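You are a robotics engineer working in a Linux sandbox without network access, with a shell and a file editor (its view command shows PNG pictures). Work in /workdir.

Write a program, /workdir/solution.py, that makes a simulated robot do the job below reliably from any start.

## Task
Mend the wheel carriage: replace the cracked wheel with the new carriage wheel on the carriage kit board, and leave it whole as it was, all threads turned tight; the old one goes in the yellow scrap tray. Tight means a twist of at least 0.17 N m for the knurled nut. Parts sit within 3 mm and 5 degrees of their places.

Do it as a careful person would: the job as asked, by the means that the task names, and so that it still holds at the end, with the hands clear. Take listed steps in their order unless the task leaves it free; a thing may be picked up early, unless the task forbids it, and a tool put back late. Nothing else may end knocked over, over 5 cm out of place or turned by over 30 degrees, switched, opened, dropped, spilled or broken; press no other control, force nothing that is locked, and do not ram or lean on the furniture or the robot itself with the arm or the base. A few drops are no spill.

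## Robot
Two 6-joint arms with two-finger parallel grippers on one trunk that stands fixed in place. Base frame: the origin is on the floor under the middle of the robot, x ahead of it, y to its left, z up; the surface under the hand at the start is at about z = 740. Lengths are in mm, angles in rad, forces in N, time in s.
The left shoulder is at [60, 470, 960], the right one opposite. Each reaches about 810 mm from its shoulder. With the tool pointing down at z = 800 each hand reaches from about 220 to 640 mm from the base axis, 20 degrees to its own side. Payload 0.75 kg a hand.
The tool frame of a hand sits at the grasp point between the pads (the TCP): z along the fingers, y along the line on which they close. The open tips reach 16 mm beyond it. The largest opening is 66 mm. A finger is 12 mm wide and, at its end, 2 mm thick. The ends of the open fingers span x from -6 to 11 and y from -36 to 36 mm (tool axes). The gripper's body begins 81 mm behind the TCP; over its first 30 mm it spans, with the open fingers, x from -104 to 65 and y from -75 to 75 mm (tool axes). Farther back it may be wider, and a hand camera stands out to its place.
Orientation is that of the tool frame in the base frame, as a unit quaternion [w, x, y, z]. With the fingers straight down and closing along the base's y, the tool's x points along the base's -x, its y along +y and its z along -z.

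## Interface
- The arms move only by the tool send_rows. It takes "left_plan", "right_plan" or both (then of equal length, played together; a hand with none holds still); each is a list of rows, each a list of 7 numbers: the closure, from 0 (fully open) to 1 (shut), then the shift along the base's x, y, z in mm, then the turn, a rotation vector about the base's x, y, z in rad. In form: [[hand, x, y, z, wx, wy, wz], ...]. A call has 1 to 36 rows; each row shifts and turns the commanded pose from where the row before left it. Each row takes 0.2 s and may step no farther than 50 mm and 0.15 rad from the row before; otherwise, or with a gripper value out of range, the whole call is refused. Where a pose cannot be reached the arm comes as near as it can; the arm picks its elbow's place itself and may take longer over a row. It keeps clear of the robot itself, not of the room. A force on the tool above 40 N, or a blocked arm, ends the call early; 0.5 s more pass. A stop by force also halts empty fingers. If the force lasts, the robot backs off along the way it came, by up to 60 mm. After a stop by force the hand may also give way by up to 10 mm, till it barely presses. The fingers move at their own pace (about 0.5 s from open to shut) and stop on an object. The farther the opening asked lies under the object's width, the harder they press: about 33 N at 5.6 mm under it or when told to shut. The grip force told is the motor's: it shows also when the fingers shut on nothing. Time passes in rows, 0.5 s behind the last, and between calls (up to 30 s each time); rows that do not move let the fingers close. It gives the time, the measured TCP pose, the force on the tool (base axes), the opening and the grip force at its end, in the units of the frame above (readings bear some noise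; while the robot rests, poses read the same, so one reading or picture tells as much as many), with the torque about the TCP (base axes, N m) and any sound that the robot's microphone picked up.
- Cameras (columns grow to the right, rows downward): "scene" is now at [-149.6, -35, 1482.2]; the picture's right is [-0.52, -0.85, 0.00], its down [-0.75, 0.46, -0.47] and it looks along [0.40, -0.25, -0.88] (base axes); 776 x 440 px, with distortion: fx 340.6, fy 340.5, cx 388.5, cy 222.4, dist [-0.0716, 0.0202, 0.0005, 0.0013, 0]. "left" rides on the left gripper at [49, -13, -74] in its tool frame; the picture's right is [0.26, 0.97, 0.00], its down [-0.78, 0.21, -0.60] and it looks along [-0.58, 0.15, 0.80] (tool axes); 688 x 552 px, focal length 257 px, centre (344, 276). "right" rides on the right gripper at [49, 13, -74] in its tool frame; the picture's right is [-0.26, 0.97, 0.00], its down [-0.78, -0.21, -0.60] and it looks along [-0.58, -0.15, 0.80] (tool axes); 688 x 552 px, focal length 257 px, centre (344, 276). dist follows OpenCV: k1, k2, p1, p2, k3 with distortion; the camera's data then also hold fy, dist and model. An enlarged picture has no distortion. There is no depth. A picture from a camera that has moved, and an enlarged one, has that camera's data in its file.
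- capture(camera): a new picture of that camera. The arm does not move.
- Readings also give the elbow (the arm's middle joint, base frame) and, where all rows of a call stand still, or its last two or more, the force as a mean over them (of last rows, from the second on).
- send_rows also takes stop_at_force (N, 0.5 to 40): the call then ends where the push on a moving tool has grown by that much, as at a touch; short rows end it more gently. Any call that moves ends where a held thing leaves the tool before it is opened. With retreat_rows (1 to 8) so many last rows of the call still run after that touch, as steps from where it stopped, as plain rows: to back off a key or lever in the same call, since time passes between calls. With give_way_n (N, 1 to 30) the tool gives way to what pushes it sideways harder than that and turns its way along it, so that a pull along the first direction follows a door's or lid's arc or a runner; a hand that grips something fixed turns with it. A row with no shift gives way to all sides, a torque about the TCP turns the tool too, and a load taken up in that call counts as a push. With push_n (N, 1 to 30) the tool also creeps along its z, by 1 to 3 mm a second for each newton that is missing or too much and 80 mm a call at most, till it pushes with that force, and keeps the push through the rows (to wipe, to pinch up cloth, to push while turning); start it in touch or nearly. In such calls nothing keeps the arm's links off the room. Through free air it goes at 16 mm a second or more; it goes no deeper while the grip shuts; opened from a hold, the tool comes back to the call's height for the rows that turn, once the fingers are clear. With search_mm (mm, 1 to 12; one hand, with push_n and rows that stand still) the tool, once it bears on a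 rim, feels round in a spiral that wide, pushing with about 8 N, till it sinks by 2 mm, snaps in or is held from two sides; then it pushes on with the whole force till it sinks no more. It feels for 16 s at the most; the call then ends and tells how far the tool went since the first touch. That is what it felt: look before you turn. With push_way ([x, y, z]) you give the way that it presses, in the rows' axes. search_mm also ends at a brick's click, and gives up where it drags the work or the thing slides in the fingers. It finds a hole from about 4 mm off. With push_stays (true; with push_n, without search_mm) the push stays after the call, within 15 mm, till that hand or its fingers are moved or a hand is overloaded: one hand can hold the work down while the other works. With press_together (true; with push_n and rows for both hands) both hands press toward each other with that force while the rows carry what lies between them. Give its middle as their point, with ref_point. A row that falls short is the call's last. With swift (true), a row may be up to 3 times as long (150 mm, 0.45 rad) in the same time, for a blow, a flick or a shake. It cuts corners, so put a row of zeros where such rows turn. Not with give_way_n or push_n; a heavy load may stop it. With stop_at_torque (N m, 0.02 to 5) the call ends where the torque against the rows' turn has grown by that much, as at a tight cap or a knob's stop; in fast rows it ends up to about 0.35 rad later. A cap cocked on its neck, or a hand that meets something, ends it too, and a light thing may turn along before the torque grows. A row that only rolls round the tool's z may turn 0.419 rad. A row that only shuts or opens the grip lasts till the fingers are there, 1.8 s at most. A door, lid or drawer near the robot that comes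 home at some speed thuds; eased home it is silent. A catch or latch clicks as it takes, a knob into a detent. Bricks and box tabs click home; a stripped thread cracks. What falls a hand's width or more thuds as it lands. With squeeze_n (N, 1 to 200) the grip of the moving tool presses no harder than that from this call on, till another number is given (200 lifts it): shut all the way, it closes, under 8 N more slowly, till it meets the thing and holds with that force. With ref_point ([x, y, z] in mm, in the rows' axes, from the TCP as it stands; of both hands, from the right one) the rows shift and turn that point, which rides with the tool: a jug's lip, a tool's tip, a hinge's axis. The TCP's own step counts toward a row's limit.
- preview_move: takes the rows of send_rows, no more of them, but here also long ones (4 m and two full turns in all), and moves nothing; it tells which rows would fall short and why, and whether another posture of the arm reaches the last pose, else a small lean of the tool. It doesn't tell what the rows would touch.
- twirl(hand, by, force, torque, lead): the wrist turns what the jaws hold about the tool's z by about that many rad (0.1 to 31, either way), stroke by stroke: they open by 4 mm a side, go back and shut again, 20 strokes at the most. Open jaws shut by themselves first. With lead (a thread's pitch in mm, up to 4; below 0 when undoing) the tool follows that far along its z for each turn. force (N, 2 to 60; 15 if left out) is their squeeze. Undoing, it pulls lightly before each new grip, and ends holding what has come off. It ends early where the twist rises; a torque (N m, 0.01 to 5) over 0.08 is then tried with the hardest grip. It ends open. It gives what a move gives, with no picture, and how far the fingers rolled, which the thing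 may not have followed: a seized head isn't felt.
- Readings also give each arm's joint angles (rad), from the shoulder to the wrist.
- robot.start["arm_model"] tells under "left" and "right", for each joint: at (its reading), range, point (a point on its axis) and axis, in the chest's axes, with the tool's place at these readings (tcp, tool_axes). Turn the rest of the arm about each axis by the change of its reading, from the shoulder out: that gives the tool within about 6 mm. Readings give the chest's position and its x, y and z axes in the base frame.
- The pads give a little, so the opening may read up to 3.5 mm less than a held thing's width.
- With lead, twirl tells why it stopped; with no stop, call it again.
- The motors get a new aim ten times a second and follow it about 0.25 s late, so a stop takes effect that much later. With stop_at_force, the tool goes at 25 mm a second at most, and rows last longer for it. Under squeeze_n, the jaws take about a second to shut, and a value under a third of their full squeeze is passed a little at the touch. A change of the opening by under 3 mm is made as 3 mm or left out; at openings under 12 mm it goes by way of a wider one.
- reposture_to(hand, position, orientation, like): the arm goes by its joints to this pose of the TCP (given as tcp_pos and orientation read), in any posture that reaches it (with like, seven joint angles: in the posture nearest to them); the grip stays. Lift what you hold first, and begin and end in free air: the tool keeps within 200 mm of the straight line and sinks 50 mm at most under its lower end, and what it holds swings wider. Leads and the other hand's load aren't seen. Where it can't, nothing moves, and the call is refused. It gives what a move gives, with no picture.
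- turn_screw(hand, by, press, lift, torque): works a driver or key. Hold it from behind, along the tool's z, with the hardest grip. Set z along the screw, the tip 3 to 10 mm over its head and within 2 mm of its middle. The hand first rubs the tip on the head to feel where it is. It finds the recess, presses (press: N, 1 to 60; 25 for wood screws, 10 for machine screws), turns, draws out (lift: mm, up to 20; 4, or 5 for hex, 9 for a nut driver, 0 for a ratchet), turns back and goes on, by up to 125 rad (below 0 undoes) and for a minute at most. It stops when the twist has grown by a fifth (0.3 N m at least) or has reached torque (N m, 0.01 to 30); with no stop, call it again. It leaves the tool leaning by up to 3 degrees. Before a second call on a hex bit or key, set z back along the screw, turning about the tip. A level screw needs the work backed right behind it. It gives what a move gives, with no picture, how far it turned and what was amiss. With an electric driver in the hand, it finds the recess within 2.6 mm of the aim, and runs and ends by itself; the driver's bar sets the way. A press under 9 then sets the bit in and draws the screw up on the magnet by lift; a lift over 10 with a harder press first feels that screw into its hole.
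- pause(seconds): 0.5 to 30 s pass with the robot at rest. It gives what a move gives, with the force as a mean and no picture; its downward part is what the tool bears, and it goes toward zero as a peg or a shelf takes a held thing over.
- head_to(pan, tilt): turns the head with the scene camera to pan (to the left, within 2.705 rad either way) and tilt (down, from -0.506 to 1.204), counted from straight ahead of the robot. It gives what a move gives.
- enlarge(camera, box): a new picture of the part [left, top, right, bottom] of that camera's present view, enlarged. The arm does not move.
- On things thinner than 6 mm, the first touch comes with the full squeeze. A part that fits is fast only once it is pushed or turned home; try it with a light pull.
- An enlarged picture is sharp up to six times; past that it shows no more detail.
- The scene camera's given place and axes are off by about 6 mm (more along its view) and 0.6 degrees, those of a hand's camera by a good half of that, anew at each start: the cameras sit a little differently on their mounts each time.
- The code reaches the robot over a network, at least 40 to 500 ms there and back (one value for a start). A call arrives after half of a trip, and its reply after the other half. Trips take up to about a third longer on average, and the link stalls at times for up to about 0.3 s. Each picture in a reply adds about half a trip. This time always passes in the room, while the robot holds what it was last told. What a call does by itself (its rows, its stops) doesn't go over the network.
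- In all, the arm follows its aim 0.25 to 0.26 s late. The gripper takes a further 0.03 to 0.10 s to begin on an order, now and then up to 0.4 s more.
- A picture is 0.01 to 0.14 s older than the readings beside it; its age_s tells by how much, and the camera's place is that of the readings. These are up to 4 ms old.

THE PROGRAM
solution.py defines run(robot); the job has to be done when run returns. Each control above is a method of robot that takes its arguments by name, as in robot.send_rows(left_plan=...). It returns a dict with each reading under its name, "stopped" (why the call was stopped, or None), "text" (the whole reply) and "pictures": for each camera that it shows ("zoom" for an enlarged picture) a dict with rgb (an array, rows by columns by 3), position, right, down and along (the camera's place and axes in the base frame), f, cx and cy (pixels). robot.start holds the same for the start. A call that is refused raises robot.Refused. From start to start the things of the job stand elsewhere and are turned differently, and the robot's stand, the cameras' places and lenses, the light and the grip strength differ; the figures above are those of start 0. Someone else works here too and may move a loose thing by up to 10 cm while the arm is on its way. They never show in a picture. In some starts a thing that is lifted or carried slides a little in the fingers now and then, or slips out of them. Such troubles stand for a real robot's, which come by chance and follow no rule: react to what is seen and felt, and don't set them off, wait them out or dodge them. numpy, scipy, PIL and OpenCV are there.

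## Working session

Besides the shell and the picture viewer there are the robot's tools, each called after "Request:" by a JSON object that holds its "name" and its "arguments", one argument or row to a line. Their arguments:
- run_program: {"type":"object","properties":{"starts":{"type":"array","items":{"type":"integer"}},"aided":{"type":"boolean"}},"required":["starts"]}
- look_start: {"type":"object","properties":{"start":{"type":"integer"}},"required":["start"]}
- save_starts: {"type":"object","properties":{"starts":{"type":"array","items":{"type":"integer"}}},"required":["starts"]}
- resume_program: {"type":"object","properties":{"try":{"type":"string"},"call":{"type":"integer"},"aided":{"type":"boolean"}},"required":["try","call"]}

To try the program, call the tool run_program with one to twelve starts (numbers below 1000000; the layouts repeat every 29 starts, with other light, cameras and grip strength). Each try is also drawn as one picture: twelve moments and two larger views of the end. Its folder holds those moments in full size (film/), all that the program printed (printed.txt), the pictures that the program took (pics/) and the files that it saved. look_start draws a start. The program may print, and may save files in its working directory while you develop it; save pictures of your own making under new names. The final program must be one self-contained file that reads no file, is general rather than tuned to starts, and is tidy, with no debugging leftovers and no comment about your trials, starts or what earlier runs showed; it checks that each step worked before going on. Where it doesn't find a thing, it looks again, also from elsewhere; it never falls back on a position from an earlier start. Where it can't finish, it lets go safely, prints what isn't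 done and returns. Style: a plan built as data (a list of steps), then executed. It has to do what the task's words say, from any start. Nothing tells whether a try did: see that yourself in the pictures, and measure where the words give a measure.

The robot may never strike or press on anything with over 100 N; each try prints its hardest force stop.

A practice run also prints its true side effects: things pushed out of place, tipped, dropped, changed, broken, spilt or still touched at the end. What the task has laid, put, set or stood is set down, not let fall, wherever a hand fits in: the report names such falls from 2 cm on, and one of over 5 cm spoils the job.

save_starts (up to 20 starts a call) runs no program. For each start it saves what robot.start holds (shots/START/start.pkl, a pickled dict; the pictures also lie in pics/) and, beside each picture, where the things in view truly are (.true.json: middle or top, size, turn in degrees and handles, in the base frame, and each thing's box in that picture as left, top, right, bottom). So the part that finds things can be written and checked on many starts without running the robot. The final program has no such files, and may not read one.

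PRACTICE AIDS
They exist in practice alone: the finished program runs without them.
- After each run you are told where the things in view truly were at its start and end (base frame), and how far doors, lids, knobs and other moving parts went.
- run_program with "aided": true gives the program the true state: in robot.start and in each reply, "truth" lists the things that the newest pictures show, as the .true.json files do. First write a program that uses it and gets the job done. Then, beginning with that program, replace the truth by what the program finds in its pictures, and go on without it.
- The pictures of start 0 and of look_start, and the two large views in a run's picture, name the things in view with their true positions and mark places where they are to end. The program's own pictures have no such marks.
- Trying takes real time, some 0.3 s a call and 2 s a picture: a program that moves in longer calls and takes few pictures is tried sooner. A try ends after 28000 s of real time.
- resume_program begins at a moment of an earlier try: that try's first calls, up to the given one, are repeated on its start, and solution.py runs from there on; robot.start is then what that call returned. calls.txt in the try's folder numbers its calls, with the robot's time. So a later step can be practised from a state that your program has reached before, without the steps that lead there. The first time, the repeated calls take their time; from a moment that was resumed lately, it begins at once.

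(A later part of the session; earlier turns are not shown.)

View /workdir/v/a.png

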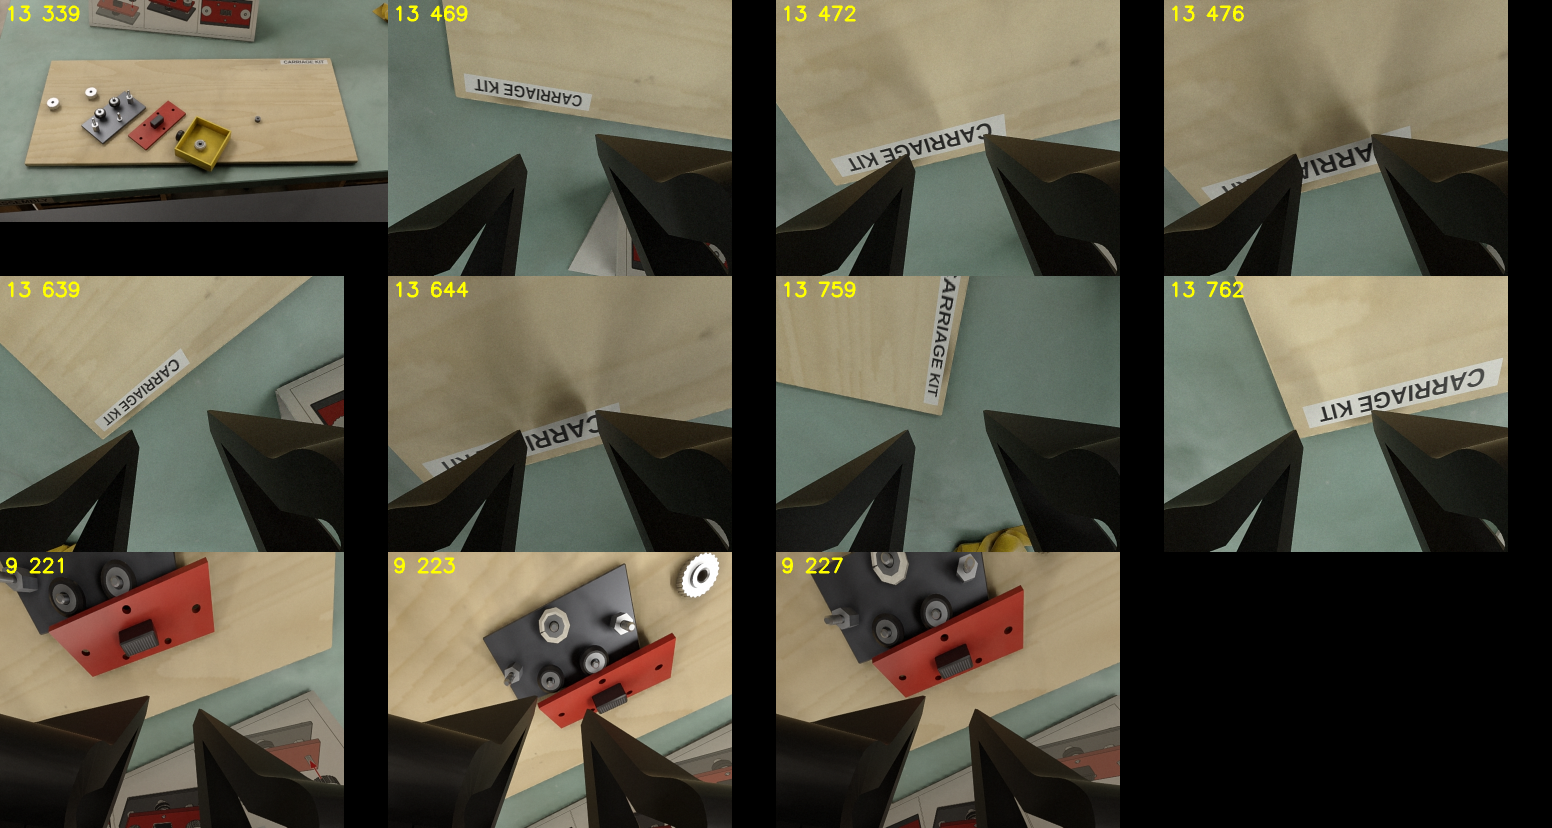

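```bash
cd /workdir && ls && wc -l src/*.py && cat src/a_head.py src/b_arm.py
```

```text
an1.py
an2.py
an3.py
an4.py
an5.py
an6.py
an7.py
an8.py
bundle.py
cal1.py
cal2.pkl
cal2.py
cal3.pkl
cal3.py
cal4.py
cases.pkl
closed.pkl
crack.pkl
dev.py
dev2.py
devlib.py
e1.py
e10.py
e2.py
e3.py
e30.py
e31.py
e4.py
e40.py
e5.py
e50.py
e51.py
e52.py
e53.py
e54.py
e6.py
e7.py
e8.py
e9.py
ed.py
fin.py
final_a.py
final_b.py
final_c.py
hs.py
jl.py
kin.py
lg.py
lib.py
mk.py
mont.py
mv.py
open.pkl
ov.py
ov2.py
p1.py
p2.py
p3.py
pics
runs
sh.sh
shots
sl.py
sm.sh
sol_027.py
solution.py
src
src_021
src_027
src_028
src_029
src_038
src_039
src_a
src_b
src_c
start0
t1.py
t10.py
t11.py
t12.py
t13.py
t14.py
t15.py
t16.py
t17.py
t18.py
t19.py
t2.py
t20.py
t21.py
t22.py
t23.py
t24.py
t25.py
t26.py
t27.py
t28.py
t29.py
t3.py
t30.py
t31.py
t32.py
t4.py
t40.py
t41.py
t42.py
t43.py
t44.py
t45.py
t46.py
t47.py
t48.py
t49.py
t5.py
t50.py
t51.py
t52.py
t53.py
t54.py
t6.py
t7.py
t8.py
t9.py
tab.py
tt.py
v
vis.py
   88 src/a_head.py
  196 src/b_arm.py
  211 src/c_vision.py
  101 src/d_parts.py
  124 src/e_bench.py
  392 src/f_hands.py
  422 src/g_job.py
 1534 total
"""Mend the wheel carriage: undo its nuts, lift the cover, swap the cracked wheel, close it again.

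Lengths are in mm, angles in rad, poses are 4 x 4 matrices in the base frame.
"""
from collections import namedtuple
from contextlib import suppress
from copy import copy
from itertools import product

import cv2
import numpy as np
from scipy.spatial.transform import Rotation


class Trouble(Exception):
    """A step did not work out."""


# ---------------------------------------------------------------- poses

def turn(vector):
    return Rotation.from_rotvec(vector).as_matrix()


def turn_of(matrix):
    return Rotation.from_matrix(matrix).as_rotvec()


def pose(place=(0, 0, 0), axes=np.eye(3)):
    matrix = np.eye(4)
    matrix[:3, :3], matrix[:3, 3] = axes, place
    return matrix


def level(place, yaw=0.0):
    return pose(place, turn([0, 0, yaw]))


def spun(yaw):
    return level((0, 0, 0), yaw)


def inverse(frame):
    return pose(-frame[:3, :3].T @ frame[:3, 3], frame[:3, :3].T)


def at(frame, points):
    return np.asarray(points, float) @ frame[:3, :3].T + frame[:3, 3]


def raised(frame, height):
    return pose((0, 0, height)) @ frame


def yaw_of(frame):
    return np.arctan2(frame[1, 0], frame[0, 0])


def flat(frame):
    return level(frame[:3, 3], yaw_of(frame))


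def rested(frame):
    """The pose of a thing that lies level unless it is clearly aslant."""
    return frame if tilt_of(frame) > 0.12 else flat(frame)


def aligned(frame, other):
    """The pose, turned end for end if that brings it nearer to the other's heading."""
    return frame @ spun(np.pi * (frame[:3, 0] @ other[:3, 0] < 0))


def tilt_of(frame):
    return np.arccos(min(1.0, abs(frame[2, 2])))


def wrap(angle):
    return (angle + np.pi) % (2 * np.pi) - np.pi


def norm(vector):
    return np.linalg.norm(vector, axis=-1)


def pointing_down(place, yaw):
    """Tool pose with the fingers straight down and the camera's side toward yaw."""
    return pose(place, turn([0, 0, yaw]) @ np.diag([1.0, -1.0, -1.0]))


# ---------------------------------------------------------------- arms

JOINTS = [0, 1, 3, 4, 5, 6]
FRICTION = np.array([5.5, 13.5, 8.0, 2.0, 2.0, 4.0]) * 1e-3
STIFFNESS = np.array([200.0, 220.0, 220.0, 80.0, 80.0, 16.0])
AIM_NOISE = np.array([1.2, 2.5, 4.5, 1.5, 2.5, 2.5]) * 1e-3
FULL_GAP, TIP, WRIST = 66.0, 15.4, 200.0
EASY_REACH, FULL_REACH, STROKE = 555.0, 590.0, 2.85


class Arm:
    """One arm, steered by its joints so that their sag and friction can be allowed for."""

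    def __init__(self, robot, side):
        self.robot, self.side = robot, side
        start = robot.start
        model = start["arm_model"][side]
        chest = pose(start["chest position"], np.array(start["chest axes"]).T)
        self.home = chest @ pose(model["tcp"], turn(turn_of(np.array(model["tool_axes"]).T)))
        axes = (np.array(model["axis"]) @ chest[:3, :3].T)[JOINTS]
        self.senses = np.r_[np.ones(5), np.sign(axes[5] @ self.home[:3, 2])]
        self.axes = axes * (self.senses / norm(axes))[:, None]
        self.zero = np.array(model["at"])[JOINTS] * self.senses
        self.pivots = at(chest, model["point"])[JOINTS]
        self.shoulder = self.pivots[1]
        self.skew, self.shift = np.eye(3), np.zeros(3)
        self.opening, self.held_gap, self.mount, self.calibrated = FULL_GAP, None, None, False
        self.read(start)
        self.aim, self.adrift = self.joints.copy(), True
        self.drag = np.c_[np.zeros(6), FRICTION]
        self.doubt = np.array([np.diag([4 * f * f, 0.03 * f * f]) for f in FRICTION])

    def forward(self, joints):
        frame, axes, pivots = np.eye(4), [], []
        for axis, pivot, angle in zip(self.axes, self.pivots, joints - self.zero):
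            axes.append(frame[:3, :3] @ axis)
            pivots.append(at(frame, pivot))
            spin = turn(axis * angle)
            frame = frame @ pose(pivot - spin @ pivot, spin)
        tool = frame @ self.home
        return tool, np.vstack([np.cross(axes, tool[:3, 3] - pivots).T, np.transpose(axes)])

    def solve(self, goal, seed):
        joints = seed.copy()
        for _ in range(60):
            tool, jacobian = self.forward(joints)
            miss = np.r_[goal[:3, 3] - tool[:3, 3], turn_of(goal[:3, :3] @ tool[:3, :3].T)]
            if norm(miss[:3]) < 1e-3 and norm(miss[3:]) < 1e-5:
                return joints
            step = np.linalg.solve(jacobian, miss)
            joints += step * min(1.0, 0.3 / np.abs(step).max())
        raise Trouble(f"the {self.side} arm does not reach {goal[:3, 3].round()}")

    def read(self, reply):
        value = lambda name: np.array(reply[f"{self.side}_{name}"], float)
        axes = Rotation.from_quat(np.roll(value("orientation"), -1)).as_matrix()
        self.told = pose(value("tcp_pos"), axes)
        self.joints = self.solve(self.told, value("joint angles")[JOINTS] * self.senses)
        self.gap = float(value("finger_gap"))
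        self.force, self.torque = value("wrist_force"), value("torque")

    @property
    def tool(self):
        """The true pose of the tool, as far as the hand's camera has shown it."""
        return pose(self.told[:3, 3] + self.shift, self.skew @ self.told[:3, :3])

    @property
    def touches(self):
        return self.force[2] > 6

    def span(self, place):
        """How far out from the shoulder a place lies."""
        return norm((place - self.shoulder)[..., :2])

    def yaw_for(self, place, roll=0.0):
        """The tool's yaw over a place with the last joint at this angle."""
        return np.arctan2(*(self.shoulder - place)[1::-1]) - roll

    def stance(self, place, yaw):
        """Tool pose with the finger tips at place: upright, or leaning where the arm is too short for that."""
        lean = np.arcsin(np.clip((self.span(place) - FULL_REACH) / (WRIST + TIP), 0, 0.65))
        outward = turn(np.cross(place - self.shoulder, [0, 0, lean / self.span(place)]))
        axes = outward @ pointing_down(place, yaw)[:3, :3]
        return pose(place - TIP * axes[:, 2], axes)

    def joints_for(self, goal):
        told = pose(goal[:3, 3] - self.shift, self.skew.T @ goal[:3, :3])
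        joints = self.solve(told, self.joints)
        joints[5] = wrap(joints[5])
        if joints[4] < 0.25:
            raise Trouble(f"the {self.side} wrist would flip over at {goal[:3, 3].round()}")
        return joints

    def send(self, aims, **options):
        """Play joint aims, one a row, unless the robot stops them."""
        lead_in = np.linspace(self.aim, aims[0], int(np.abs(aims[0] - self.aim)[:5].sum() / 0.07) + 2)
        aims = [*lead_in[1:], *aims[1:]]
        for first in range(0, len(aims), 36):
            batch = [self.aim, *aims[first:first + 36]]
            frames = [self.forward(aim)[0] for aim in batch]
            rows = [np.r_[1 - self.opening / FULL_GAP, (frame - last)[:3, 3], turn_of(frame[:3, :3] @ last[:3, :3].T)]
                    for last, frame in zip(frames, frames[1:])]
            reply = self.robot.send_rows(**{self.side + "_plan": np.array(rows).tolist()}, **options)
            self.aim = batch[-1]
            self.read(reply)
            if reply["stopped"]:
                self.aim, self.adrift = self.joints + self.drag[:, 0], True
                break
        if self.held_gap and abs(self.gap - self.held_gap) > 3:
            self.held_gap = None
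            raise Trouble("what the fingers held has slipped")
        if reply["stopped"] and "stop_at_torque" not in options:
            raise Trouble(f"the {self.side} arm was stopped: {reply['stopped']}")
        if "out of reach" in reply["text"]:
            self.adrift = True
            raise Trouble(f"the {self.side} arm fell short of its aim")
        return reply

    def reposture(self, goal):
        """Go to goal by the robot's own means, which also makes the commanded pose known exactly."""
        joints = self.joints_for(goal)
        told = self.forward(joints)[0]
        orientation = np.roll(Rotation.from_matrix(told[:3, :3]).as_quat(), 1)
        like = np.insert(joints * self.senses, 2, 0)
        self.read(self.robot.reposture_to(hand=self.side, position=told[:3, 3].tolist(),
                                          orientation=orientation.tolist(), like=like.tolist()))
        self.aim, self.adrift = self.solve(told, self.joints), False

    def follow(self, path, free=True):
        """Follow joint values, each aim led by its joint's friction, and come to rest unstrained."""
        sag, friction = self.drag.T
        ways = np.sign(np.diff(path, axis=0)) * (np.ptp(path, axis=0) > 0.5 * AIM_NOISE)
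        aims = path[1:] + sag + ways * friction
        self.send([path[0] + sag + 0.7 * ways[0] * friction, *aims, aims[-1], aims[-1], path[-1] + sag])
        if free and not self.adrift and not self.touches and np.abs(path[-1] - self.joints).max() < 0.1:
            self.learn(path, ways[-1], aims[-1])

    def learn(self, path, ways, edge):
        """Update each joint's sag and friction from where it stopped."""
        travel = np.abs(path[-1] - path[0])
        for j, way in enumerate(ways):
            self.doubt[j] += np.diag([1.0, 0.02]) * FRICTION[j] ** 2 * (0.002 + (2 * travel[1:3].max()) ** 2)
            if way:
                seen = np.array([1.0, way])
                gain = self.doubt[j] @ seen / (seen @ self.doubt[j] @ seen + AIM_NOISE[j] ** 2)
                self.drag[j] += gain * (edge[j] - self.joints[j] - seen @ self.drag[j])
                self.doubt[j] -= np.outer(gain, seen @ self.doubt[j])
        self.drag[:, 1] = np.clip(self.drag[:, 1], 0.5 * FRICTION, 1.6 * FRICTION)

    def glide(self, goal, pace=25.0, free=True):
        """Go straight to goal, at most pace mm a row."""
        end = self.joints_for(goal)
        here, there = self.told[:3, 3], self.forward(end)[0][:3, 3]
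        swing = np.abs(end - self.joints)
        count = int(max(norm(there - here) / pace, swing.max() / 0.09, swing[[0, 3, 5]].sum() / 0.11)) + 1
        path = []
        for part in np.linspace(0, 1, count + 1):
            joints = self.joints + part * (end - self.joints)
            path.append(self.solve(pose(here + part * (there - here), self.forward(joints)[0][:3, :3]), joints))
        self.follow(np.array(path), free)

    def nudge(self, shift, spin=0.0, free=True):
        """Make a small move with the shoulder and the wrist alone; they stop most exactly."""
        jacobian = self.forward(self.joints)[1]
        step, used = np.zeros(6), [1, 3, 4, 5]
        step[used] = np.linalg.solve(jacobian[[0, 1, 2, 5]][:, used], [*shift, spin])
        self.follow(self.joints + np.linspace(0, 1, int(norm(shift) / 3) + 2)[:, None] * step, free)

    def reach(self, goal, within=1.0, pace=25.0):
        """Go to goal and correct till the tool is within so many mm of it sideways."""
        self.glide(goal, pace)
        for _ in range(5):
            miss = goal[:3, 3] - self.tool[:3, 3]
            if norm(miss * [1, 1, 0.7]) < within or self.touches:
                break
            if norm(miss[:2]) > 2.5:
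                self.glide(goal, pace)
            else:
                self.nudge(miss, wrap(yaw_of(goal) - yaw_of(self.tool)))

    def press(self, newtons):
        """Bear down with this force on what the tool touches."""
        sag, friction = self.drag.T
        strain = self.forward(self.joints)[1][2] * -newtons / 1000 / STIFFNESS
        strain[1] += np.sign(strain[1]) * friction[1]
        self.send([self.joints + sag + 0.5 * strain, self.joints + sag + strain])

    def grip(self, opening):
        self.opening, self.held_gap = opening, None
        self.send([self.aim])

    def roll(self, angle, pace=0.41, **options):
        """Turn the last joint alone to this angle."""
        angles = np.linspace(self.aim[5], angle, int(abs(angle - self.aim[5]) / pace) + 2)[1:]
        return self.send([np.r_[self.aim[:5], part] for part in angles], **options)
```

```bash
cd /workdir && cat src/c_vision.py src/d_parts.py
```

```text
# ---------------------------------------------------------------- seeing

WOOD = np.array([200.0, 170.0, 120.0], np.float32)
RED, GREY, YELLOW, LIGHT = np.array([[1, -1, 0], [-1, 0, 1], [0.5, 0.5, -1], [0.33, 0.33, 0.33]], np.float32)
EITHER = [LIGHT, -LIGHT]

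Shape = namedtuple("Shape", "points contrast solid")
Shape.__doc__ = """The corners of a convex outline, the colour that it has more of than its ground, and whether it is
a body, which hides others, or else a face, with its corners running anticlockwise."""
Kind = namedtuple("Kind", "shapes colours ground yaws least", defaults=[0.3])
Kind.__doc__ = """How a thing looks: its shapes, the colours at points on it, the colour round it, the turns to try,
and the least score with which its colours show."""
Sighting = namedtuple("Sighting", "frame score edges")


def ramp(value, zero, one):
    return np.clip((value - zero) / (one - zero), 0, 1)


def square(middle, cells, cell):
    steps = np.arange(-cells, cells + 1) * cell
    return np.stack(np.meshgrid(steps, steps, [0], indexing="ij"), -1)[:, :, 0] + middle


def colour_classes(image):
    """How well each pixel of a picture balanced on the board's wood fits each colour, from 0 to 1."""
    r, g, b = np.moveaxis(image / WOOD + 0.02, -1, 0)
    red = ramp((r - g) / (r + g), 0.07, 0.17)
    yellow = ramp((g - b) / (g + b), 0.14, 0.3) * (1 - red)
    dark = ramp(r + g, 0.85, 0.6) * (1 - red) * (1 - yellow)
    cool = ramp((r - b) / (r + b), -0.04, -0.11)
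    table = cool * (1 - dark) * ramp((0.59 * r + 0.35 * b) / g, 0.94, 0.91)
    wood = 1 - np.max([red, yellow, dark, cool], axis=0)
    classes = {"red": red, "yellow": yellow, "dark": dark, "grey": cool - table, "wood": wood, "bare": wood + table}
    return {**classes, **{"not " + name: 1 - value for name, value in classes.items()}}


class View:
    """A picture and the pose of its camera."""

    def __init__(self, picture, frame):
        rgb = cv2.GaussianBlur(np.asarray(picture["rgb"], np.float32)[..., :3], (0, 0), 0.8)
        r, g, b = np.moveaxis(rgb[::4, ::4], -1, 0)
        woody = (r > 90) & (g < 1.02 * r) & (g > 0.7 * r) & (b < 0.9 * g) & (b > 0.5 * g)
        self.image = rgb * WOOD / (np.median(rgb[::4, ::4][woody], axis=0) if woody.mean() > 0.02 else WOOD)
        self.focal, self.centre = picture["f"], np.array([picture["cx"], picture["cy"]]) - 0.5
        self.frame = frame
        self.hidden = np.zeros(rgb.shape[:2], np.uint8)

    def local(self, points):
        return at(inverse(self.frame), points)

    def pixels(self, points):
        local = self.local(points)
        return self.centre + self.focal * local[..., :2] / np.maximum(local[..., 2:], 1)

    def scale(self, point):
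        """Pixels per mm at a point."""
        return self.focal / max(self.local(point)[2], 20)

    def faces(self, corners):
        """Whether a face is turned well toward the camera."""
        normal, sight = np.cross(*(corners[1:3] - corners[0])), self.frame[:3, 3] - corners.mean(axis=0)
        return normal @ sight > 0.2 * norm(normal) * norm(sight)

    def hull(self, points):
        pixels = self.pixels(points)
        order = cv2.convexHull(pixels.astype(np.float32), returnPoints=False)[:, 0]
        return order, pixels[order]

    def paint(self, mask, points, margin):
        outline = [np.clip(self.hull(points)[1], -2e4, 2e4).round().astype(np.int32)]
        cv2.fillPoly(mask, outline, 1)
        cv2.polylines(mask, outline, True, 1, max(1, int(2 * margin)))

    def hide(self, frame, shapes):
        for shape in shapes:
            if shape.solid:
                self.paint(self.hidden, at(frame, shape.points), 5)

    def sample(self, pixels):
        pixels = pixels.astype(np.float32)
        return cv2.remap(self.image, pixels[..., 0], pixels[..., 1], cv2.INTER_LINEAR, borderMode=cv2.BORDER_REPLICATE)

    def shows(self, pixels, mask):
        pixels = pixels.astype(np.float32)
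        return cv2.remap(mask, pixels[..., 0], pixels[..., 1], cv2.INTER_NEAREST, borderValue=1) == 0

    def plan(self, middle, cells, cell):
        """Colour classes on a level square round middle, indexed [x, y], and where they are in sight."""
        pixels = self.pixels(square(middle, cells, cell))
        return colour_classes(self.sample(pixels)), self.shows(pixels, self.hidden)

    def wooden_rectangle(self, middle):
        """The pose and half sizes of the largest stretch of wood at the level of middle."""
        classes, shown = self.plan(middle, 150, 3.0)
        wood = cv2.morphologyEx(((classes["wood"] > 0.5) & shown).astype(np.uint8), cv2.MORPH_OPEN, np.ones((5, 5)))
        count, labels, sizes, _ = cv2.connectedComponentsWithStats(wood, connectivity=4)
        if count < 2:
            raise Trouble("the board is not in sight")
        points = square(middle, 150, 3.0)[labels == 1 + np.argmax(sizes[1:, cv2.CC_STAT_AREA])]
        centre, size, angle = cv2.minAreaRect(points[:, :2].astype(np.float32))
        return level([*centre, middle[2]], np.radians(angle)), np.array(size) / 2

    def halo(self, frame, points, margin):
        """Points in the plane of a convex body's foot that are seen just outside it, in its own frame."""
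        local, eye = np.array(points), at(inverse(frame), self.frame[:3, 3])
        shadow = eye[:2] + (local[:, :2] - eye[:2]) * eye[2] / (eye[2] - local[:, 2:])
        corners = cv2.convexHull((shadow[:, None] + ring(margin, 0, count=8)[:, :2]).reshape(-1, 2).astype(np.float32))
        corners = np.vstack([corners[:, 0], corners[0]])
        run = np.r_[0, np.cumsum(norm(np.diff(corners, axis=0)))]
        marks = np.linspace(0, run[-1], 24, endpoint=False)
        return np.c_[np.interp(marks, run, corners[:, 0]), np.interp(marks, run, corners[:, 1]), 0 * marks]

    def search(self, kind, middle, radius, allowed=None):
        """The three level poses near middle at which the picture best has the kind's colours, with their scores."""
        body = np.vstack([shape.points for shape in kind.shapes])
        cell = 1.5 if len(kind.yaws) == 1 else 3.0
        stencils = [[*kind.colours, (kind.ground, self.halo(level(middle, yaw), body, 2.5 * cell))]
                    for yaw in kind.yaws]
        cells = int(radius / cell)
        border = int(max(norm(stencil[-1][1]).max() for stencil in stencils) / cell) + 2
        layers, size = {}, 2 * cells + 1
        for colour, points in stencils[0]:
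            for z in set(points[:, 2]):
                classes, shown = self.plan(middle + np.array([0, 0, z]), cells + border, cell)
                layers[colour, z] = cv2.blur(np.where(shown, classes[colour], np.float32(0.4)), (2, 2))

        def share(colour, points, yaw):
            offsets = (at(spun(yaw), points)[:, :2] / cell + 0.5).round().astype(int) + border
            total = sum(layers[colour, z][i:i + size, j:j + size] for (i, j), z in zip(offsets, points[:, 2]))
            return total / len(points)

        shares = [[share(*marks, yaw) for marks in stencil] for stencil, yaw in zip(stencils, kind.yaws)]
        scores = np.array([np.prod(body, axis=0) * ramp(ground, 0.35, 0.9) for *body, ground in shares])
        places = square(middle, cells, cell)
        best = scores.max(axis=0) * (allowed(places) if allowed else 1)
        found = []
        for _ in range(3):
            i, j = np.unravel_index(np.argmax(cv2.blur(best, (3, 3)) + best), best.shape)
            found.append((float(best[i, j]), level(places[i, j], kind.yaws[np.argmax(scores[:, i, j])])))
            best[norm(places - places[i, j]) < 0.5 * border * cell] = 0
        return found

    def outline(self, frame, points):
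        """Evenly spaced points of a convex body's outline, and their outward normals in the picture."""
        order, corners = self.hull(at(frame, points))
        sides = np.roll(corners, -1, axis=0) - corners
        lengths = norm(sides) + 1e-9
        ends = np.cumsum(lengths)
        marks = np.arange(2, ends[-1], max(4, ends[-1] / 400))
        side = np.searchsorted(ends, marks)
        part = 1 - (ends[side] - marks) / lengths[side]
        spots = points[order][side] + part[:, None] * (points[np.roll(order, -1)] - points[order])[side]
        normals = (sides[:, ::-1] * [1, -1] / lengths[:, None])[side]
        return spots, normals * np.sign(((corners[side] - corners.mean(axis=0)) * normals).sum(axis=1))[:, None]

    def edges(self, pixels, normals, contrast, reach):
        """Offsets along the normals to the nearest clear edge, and its strength."""
        steps = np.arange(-reach - 2, reach + 2.01, 0.5)
        lines = pixels[:, None] + steps[:, None] * normals[:, None]
        across = (normals[:, ::-1] * [-1, 1])[:, None]
        profile = sum(self.sample(lines + k * across) for k in (-1.5, 0, 1.5)) / 3
        slope = (profile[:, :-6] - profile[:, 6:]) @ np.atleast_2d(contrast).T
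        slope, steps = slope.max(axis=-1), steps[3:-3]
        peak = np.argmax((slope * np.exp(-0.5 * (steps / reach) ** 2))[:, 1:-1], axis=1) + 1
        before, top, after = (slope[np.arange(len(peak)), peak + k] for k in (-1, 0, 1))
        between = np.clip(0.5 * (before - after) / np.minimum(before - 2 * top + after, -1e-6), -1, 1)
        return steps[peak] + 0.5 * between, top

    def match(self, frame, shapes, reach):
        """Rows of: outline point, normal, pixel of the edge found there, weight."""
        mask, rows = self.hidden.copy(), [np.zeros((0, 8))]
        for shape in shapes:
            if shape.contrast is not None and (shape.solid or self.faces(at(frame, shape.points))):
                spots, normals = self.outline(frame, shape.points)
                pixels = self.pixels(at(frame, spots))
                shown = self.shows(pixels[None], mask)[0] if len(pixels) else []
                if np.any(shown):
                    offsets, strength = self.edges(pixels[shown], normals[shown], shape.contrast, reach)
                    weight = ramp(strength, 0, max(0.6 * np.percentile(strength, 70), 14)) ** 2 * (strength > 6)
                    rows.append(np.c_[spots[shown], normals[shown],
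                                      pixels[shown] + offsets[:, None] * normals[shown], weight])
            if shape.solid:
                self.paint(mask, at(frame, shape.points), 3 + reach / 3)
        return np.vstack(rows)

    def fit(self, guess, shapes, spread, reach, aside=(0, 0, 0)):
        """Move the shapes from guess till their outlines lie on the picture's edges, sought reach mm far."""
        frame, prior, scale = guess @ pose(aside), np.diag(1 / np.square(spread)), self.scale(guess[:3, 3])
        for span in np.geomspace(max(reach * scale, 3.5), 3, 5):
            rows = self.match(frame, shapes, span)
            if len(rows) < 12:
                return Sighting(guess, 0.0, 0)
            spots, normals, targets, weight = rows[:, :3], rows[:, 3:5], rows[:, 5:7], rows[:, 7]
            for narrowing in np.linspace(1.2, 0.5, 5):
                local = self.local(at(frame, spots))
                miss = ((self.pixels(at(frame, spots)) - targets) * normals).sum(axis=1)
                trust = weight * ramp((miss / max(1.8, span * narrowing)) ** 2, 1, 0) ** 2 / (4 + span ** 2 / 2)
                pull = np.c_[normals, -(normals * local[:, :2]).sum(axis=1) / local[:, 2]] * self.focal / local[:, 2:]
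                pull = pull @ self.frame[:3, :3].T @ frame[:3, :3]
                jacobian, moved = np.c_[pull, np.cross(spots, pull)], inverse(guess) @ frame
                information = jacobian.T * trust @ jacobian + prior
                step = np.linalg.solve(information, -jacobian.T * trust @ miss
                                       - prior @ np.r_[moved[:3, 3], turn_of(moved[:3, :3])])
                frame = frame @ pose(step[:3], turn(step[3:]))
        miss = ((self.pixels(at(frame, spots)) - targets) * normals).sum(axis=1)
        good = (np.abs(miss) < max(1.5, 0.35 * scale)) & (weight > 0.2)
        return Sighting(frame, good.mean(), good.sum())


# ---------------------------------------------------------------- the parts, each measured from its foot

BOARD, TABLE = 752.0, 740.0
STUDS = [(-48.0, 0.0), (48.0, 0.0)]
PINS = [(0.0, -19.0), (-20.0, 18.0), (20.0, 18.0)]
WHEEL_SEAT, COVER_SEAT, NUT_SEAT, PIN_TOP, STUD_TOP, PEG_SEAT = 15.0, 27.0, 33.0, 33.5, 48.0, 8.0
TRAY_FLOOR = 4.0
MOUNTS = {"left": pose([48.6, -12.9, -74.3], turn([-0.5438, -0.4185, 1.2639])),
          "right": pose([48.6, 12.9, -74.3], turn([-0.4487, -0.5821, 1.7596]))}


def slab(x, y, *heights):
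    return np.array([(i * x, j * y, z) for z in heights for i in (-1, 1) for j in (-1, 1)], float)


def ring(radius, z, middle=(0, 0), count=48):
    angles = np.arange(count) * 2 * np.pi / count
    return np.c_[middle[0] + radius * np.cos(angles), middle[1] + radius * np.sin(angles), np.full(count, z)]


def fence(x, y, z):
    """Points along the sides of a rectangle."""
    return np.array([(i * x, j * y, z) for i in np.linspace(-1, 1, 7) for j in np.linspace(-1, 1, 5)
                     if max(abs(i), abs(j)) == 1], float)


def placed(shapes, x, y, z):
    return [shape._replace(points=shape.points + [x, y, z]) for shape in shapes]


def finger_shapes(gap, length=1.8):
    tip = np.array([(8.64, 0, TIP), (-1.18, 0, TIP), (8.64, 1.83, TIP), (-1.18, 1.83, TIP)])
    root = np.array([(15.77, 3.34, -20), (-13.56, 3.34, -20), (15.77, 17.15, -20), (-13.56, 17.15, -20)])
    finger = np.vstack([tip, tip + (root - tip) * length]) + [0, gap / 2 - 0.08, 0]
    return [Shape(finger * [1, side, 1], -LIGHT, True) for side in (-1, 1)]


def standing(waist):
    """The pose of a round part on its rim, underside toward x; its waist is the height of the rim's middle."""
    return pose((waist, 0, 12), turn([0, -np.pi / 2, 0]))


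def on_rim(faces, body, waist, colour):
    """How a round part looks on its rim, from either end."""
    ends = [Shape(at(spun(yaw) @ standing(waist), face.points), EITHER, False) for yaw in (0, np.pi) for face in faces]
    crown = np.vstack([slab(2, 10, 18), slab(2, 7, 21), slab(2, 2, 24)])
    outline = Shape(at(standing(waist), body), [GREY, RED, 0.3 * LIGHT, -0.3 * LIGHT], True)
    return Kind([*ends, outline], [(colour, crown)], "not " + colour, HALF_TURN[::3])


HALF_TURN = np.arange(0, np.pi, 0.1)
NUT = Kind([Shape(ring(3.3, 14, count=24), -LIGHT, False), Shape(ring(12.2, 14), GREY, False),
            Shape(np.vstack([ring(12.5, 0), ring(12.5, 14)]), None, True)],
           [("grey", np.vstack([ring(7, 14, count=6), ring(10, 14, count=12)])), ("not dark", ring(9.5, 14, count=12))],
           "bare", [0], 0.65)
COVER = Kind([Shape(slab(14, 7, 6, 20.5), None, True), *(Shape(ring(2.96, 6, pin, 24), -RED, False) for pin in PINS),
              Shape(slab(60, 26, 0, 6), RED, True)],
             [("red", np.vstack([slab(28, 20, 6), slab(8, 22, 6), slab(38, 21, 6), slab(56, 22, 6), slab(27, 5, 6)]))],
             "bare", HALF_TURN)
PLATE = Kind([Shape(slab(61.65, 33.6, 7), GREY, True)], [("not bare", fence(58, 30, 7))], "bare", HALF_TURN)
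TYRE = np.vstack([ring(10.7, 0), ring(11.9, 5.5), ring(10.7, 11)])
WHEEL = Kind([Shape(ring(8.07, 10.7), LIGHT, False), Shape(TYRE, -LIGHT, True)],
             [("grey", ring(5.7, 11, count=10)), ("dark", ring(10.3, 9.5, count=12))], "bare", [0])
CRACKED = Kind([Shape(ring(3.4, 11, count=24), [-LIGHT, -GREY], False), Shape(ring(7.6, 11), [GREY, LIGHT], False),
                Shape(np.vstack([ring(9.4, 0), ring(11.8, 3.3), ring(11.8, 7.7), ring(9.4, 11)]), EITHER, True)],
               [("grey", ring(5.8, 11, count=10)), ("dark", ring(1.2, 11, count=4))], "not grey", [0])
IN_TRAY = CRACKED._replace(colours=CRACKED.colours[:1])
POSTS = [Shape(np.vstack([ring(3, z, middle, 12) for z in (COVER_SEAT, top)]), None, True)
         for middles, top in ((STUDS, STUD_TOP), (PINS, PIN_TOP)) for middle in middles]
SPACERS = [shape for stud in STUDS for shape in (
    Shape(ring(7.1, COVER_SEAT, stud, 6), LIGHT, False),
    Shape(np.vstack([ring(7.5, z, stud, 12) for z in (7, COVER_SEAT)]), None, True))]
TRAY = Kind([Shape(slab(45, 40, 0, 26), YELLOW, True)],
            [("yellow", np.vstack([fence(41, 36, 26), fence(25, 20, 26)]))], "not yellow", HALF_TURN)

Part = namedtuple("Part", "kind half height width tips post")
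Part.__doc__ = """Half its length and breadth, its height, the width that the fingers close on, how high over
its foot their tips grip it, and how high the post that it goes on stands over the board."""
PARTS = {"first nut": Part(NUT, (12, 12), 14, 24, 3.5, STUD_TOP),
         "second nut": Part(NUT, (12, 12), 14, 24, 3.5, STUD_TOP),
         "cover": Part(COVER, (60, 26), 21, 14, 9, STUD_TOP),
         "cracked wheel": Part(CRACKED, (12, 12), 11, 24, 2, PIN_TOP),
         "new wheel": Part(WHEEL, (12, 12), 22, 24, 2, PIN_TOP),
         "carriage": Part(PLATE, (62, 34), 48, 14, 36, 0),
         "tray": Part(TRAY, (45, 40), 26, 0, 0, 0),
         "peg": Part(None, (6, 6), 22, 0, 0, 0)}
NUTS = ("first nut", "second nut")
NUT_WAIST = 9.0
ON_RIM = {**dict.fromkeys(NUTS, on_rim(NUT.shapes[1:2], np.vstack([ring(12.5, 4), ring(12.5, 14)]), NUT_WAIST, "grey")),
          "cracked wheel": on_rim(CRACKED.shapes[:-1], CRACKED.shapes[-1].points, 5.5, "grey"),
          "new wheel": on_rim(WHEEL.shapes[:-1], TYRE, 5.5, "dark")}
UPENDED = {name: "upended " + name for name in ON_RIM}
PARTS.update({UPENDED[name]: Part(kind, (13, 12), 24, 24, 8, 0) for name, kind in ON_RIM.items()})


def shows_top(view, nut):
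    """Whether the face of a nut at this pose is its plain top, and not its underside, which has a collar."""
    spokes = np.stack([ring(radius, 14, count=36) for radius in np.arange(4.6, 10, 0.7)], axis=1)
    light = view.sample(view.pixels(at(nut, spokes))) @ LIGHT
    return np.percentile(np.abs(np.diff(light, 2)).max(axis=1), 70) < 0.14 * np.median(light)
```

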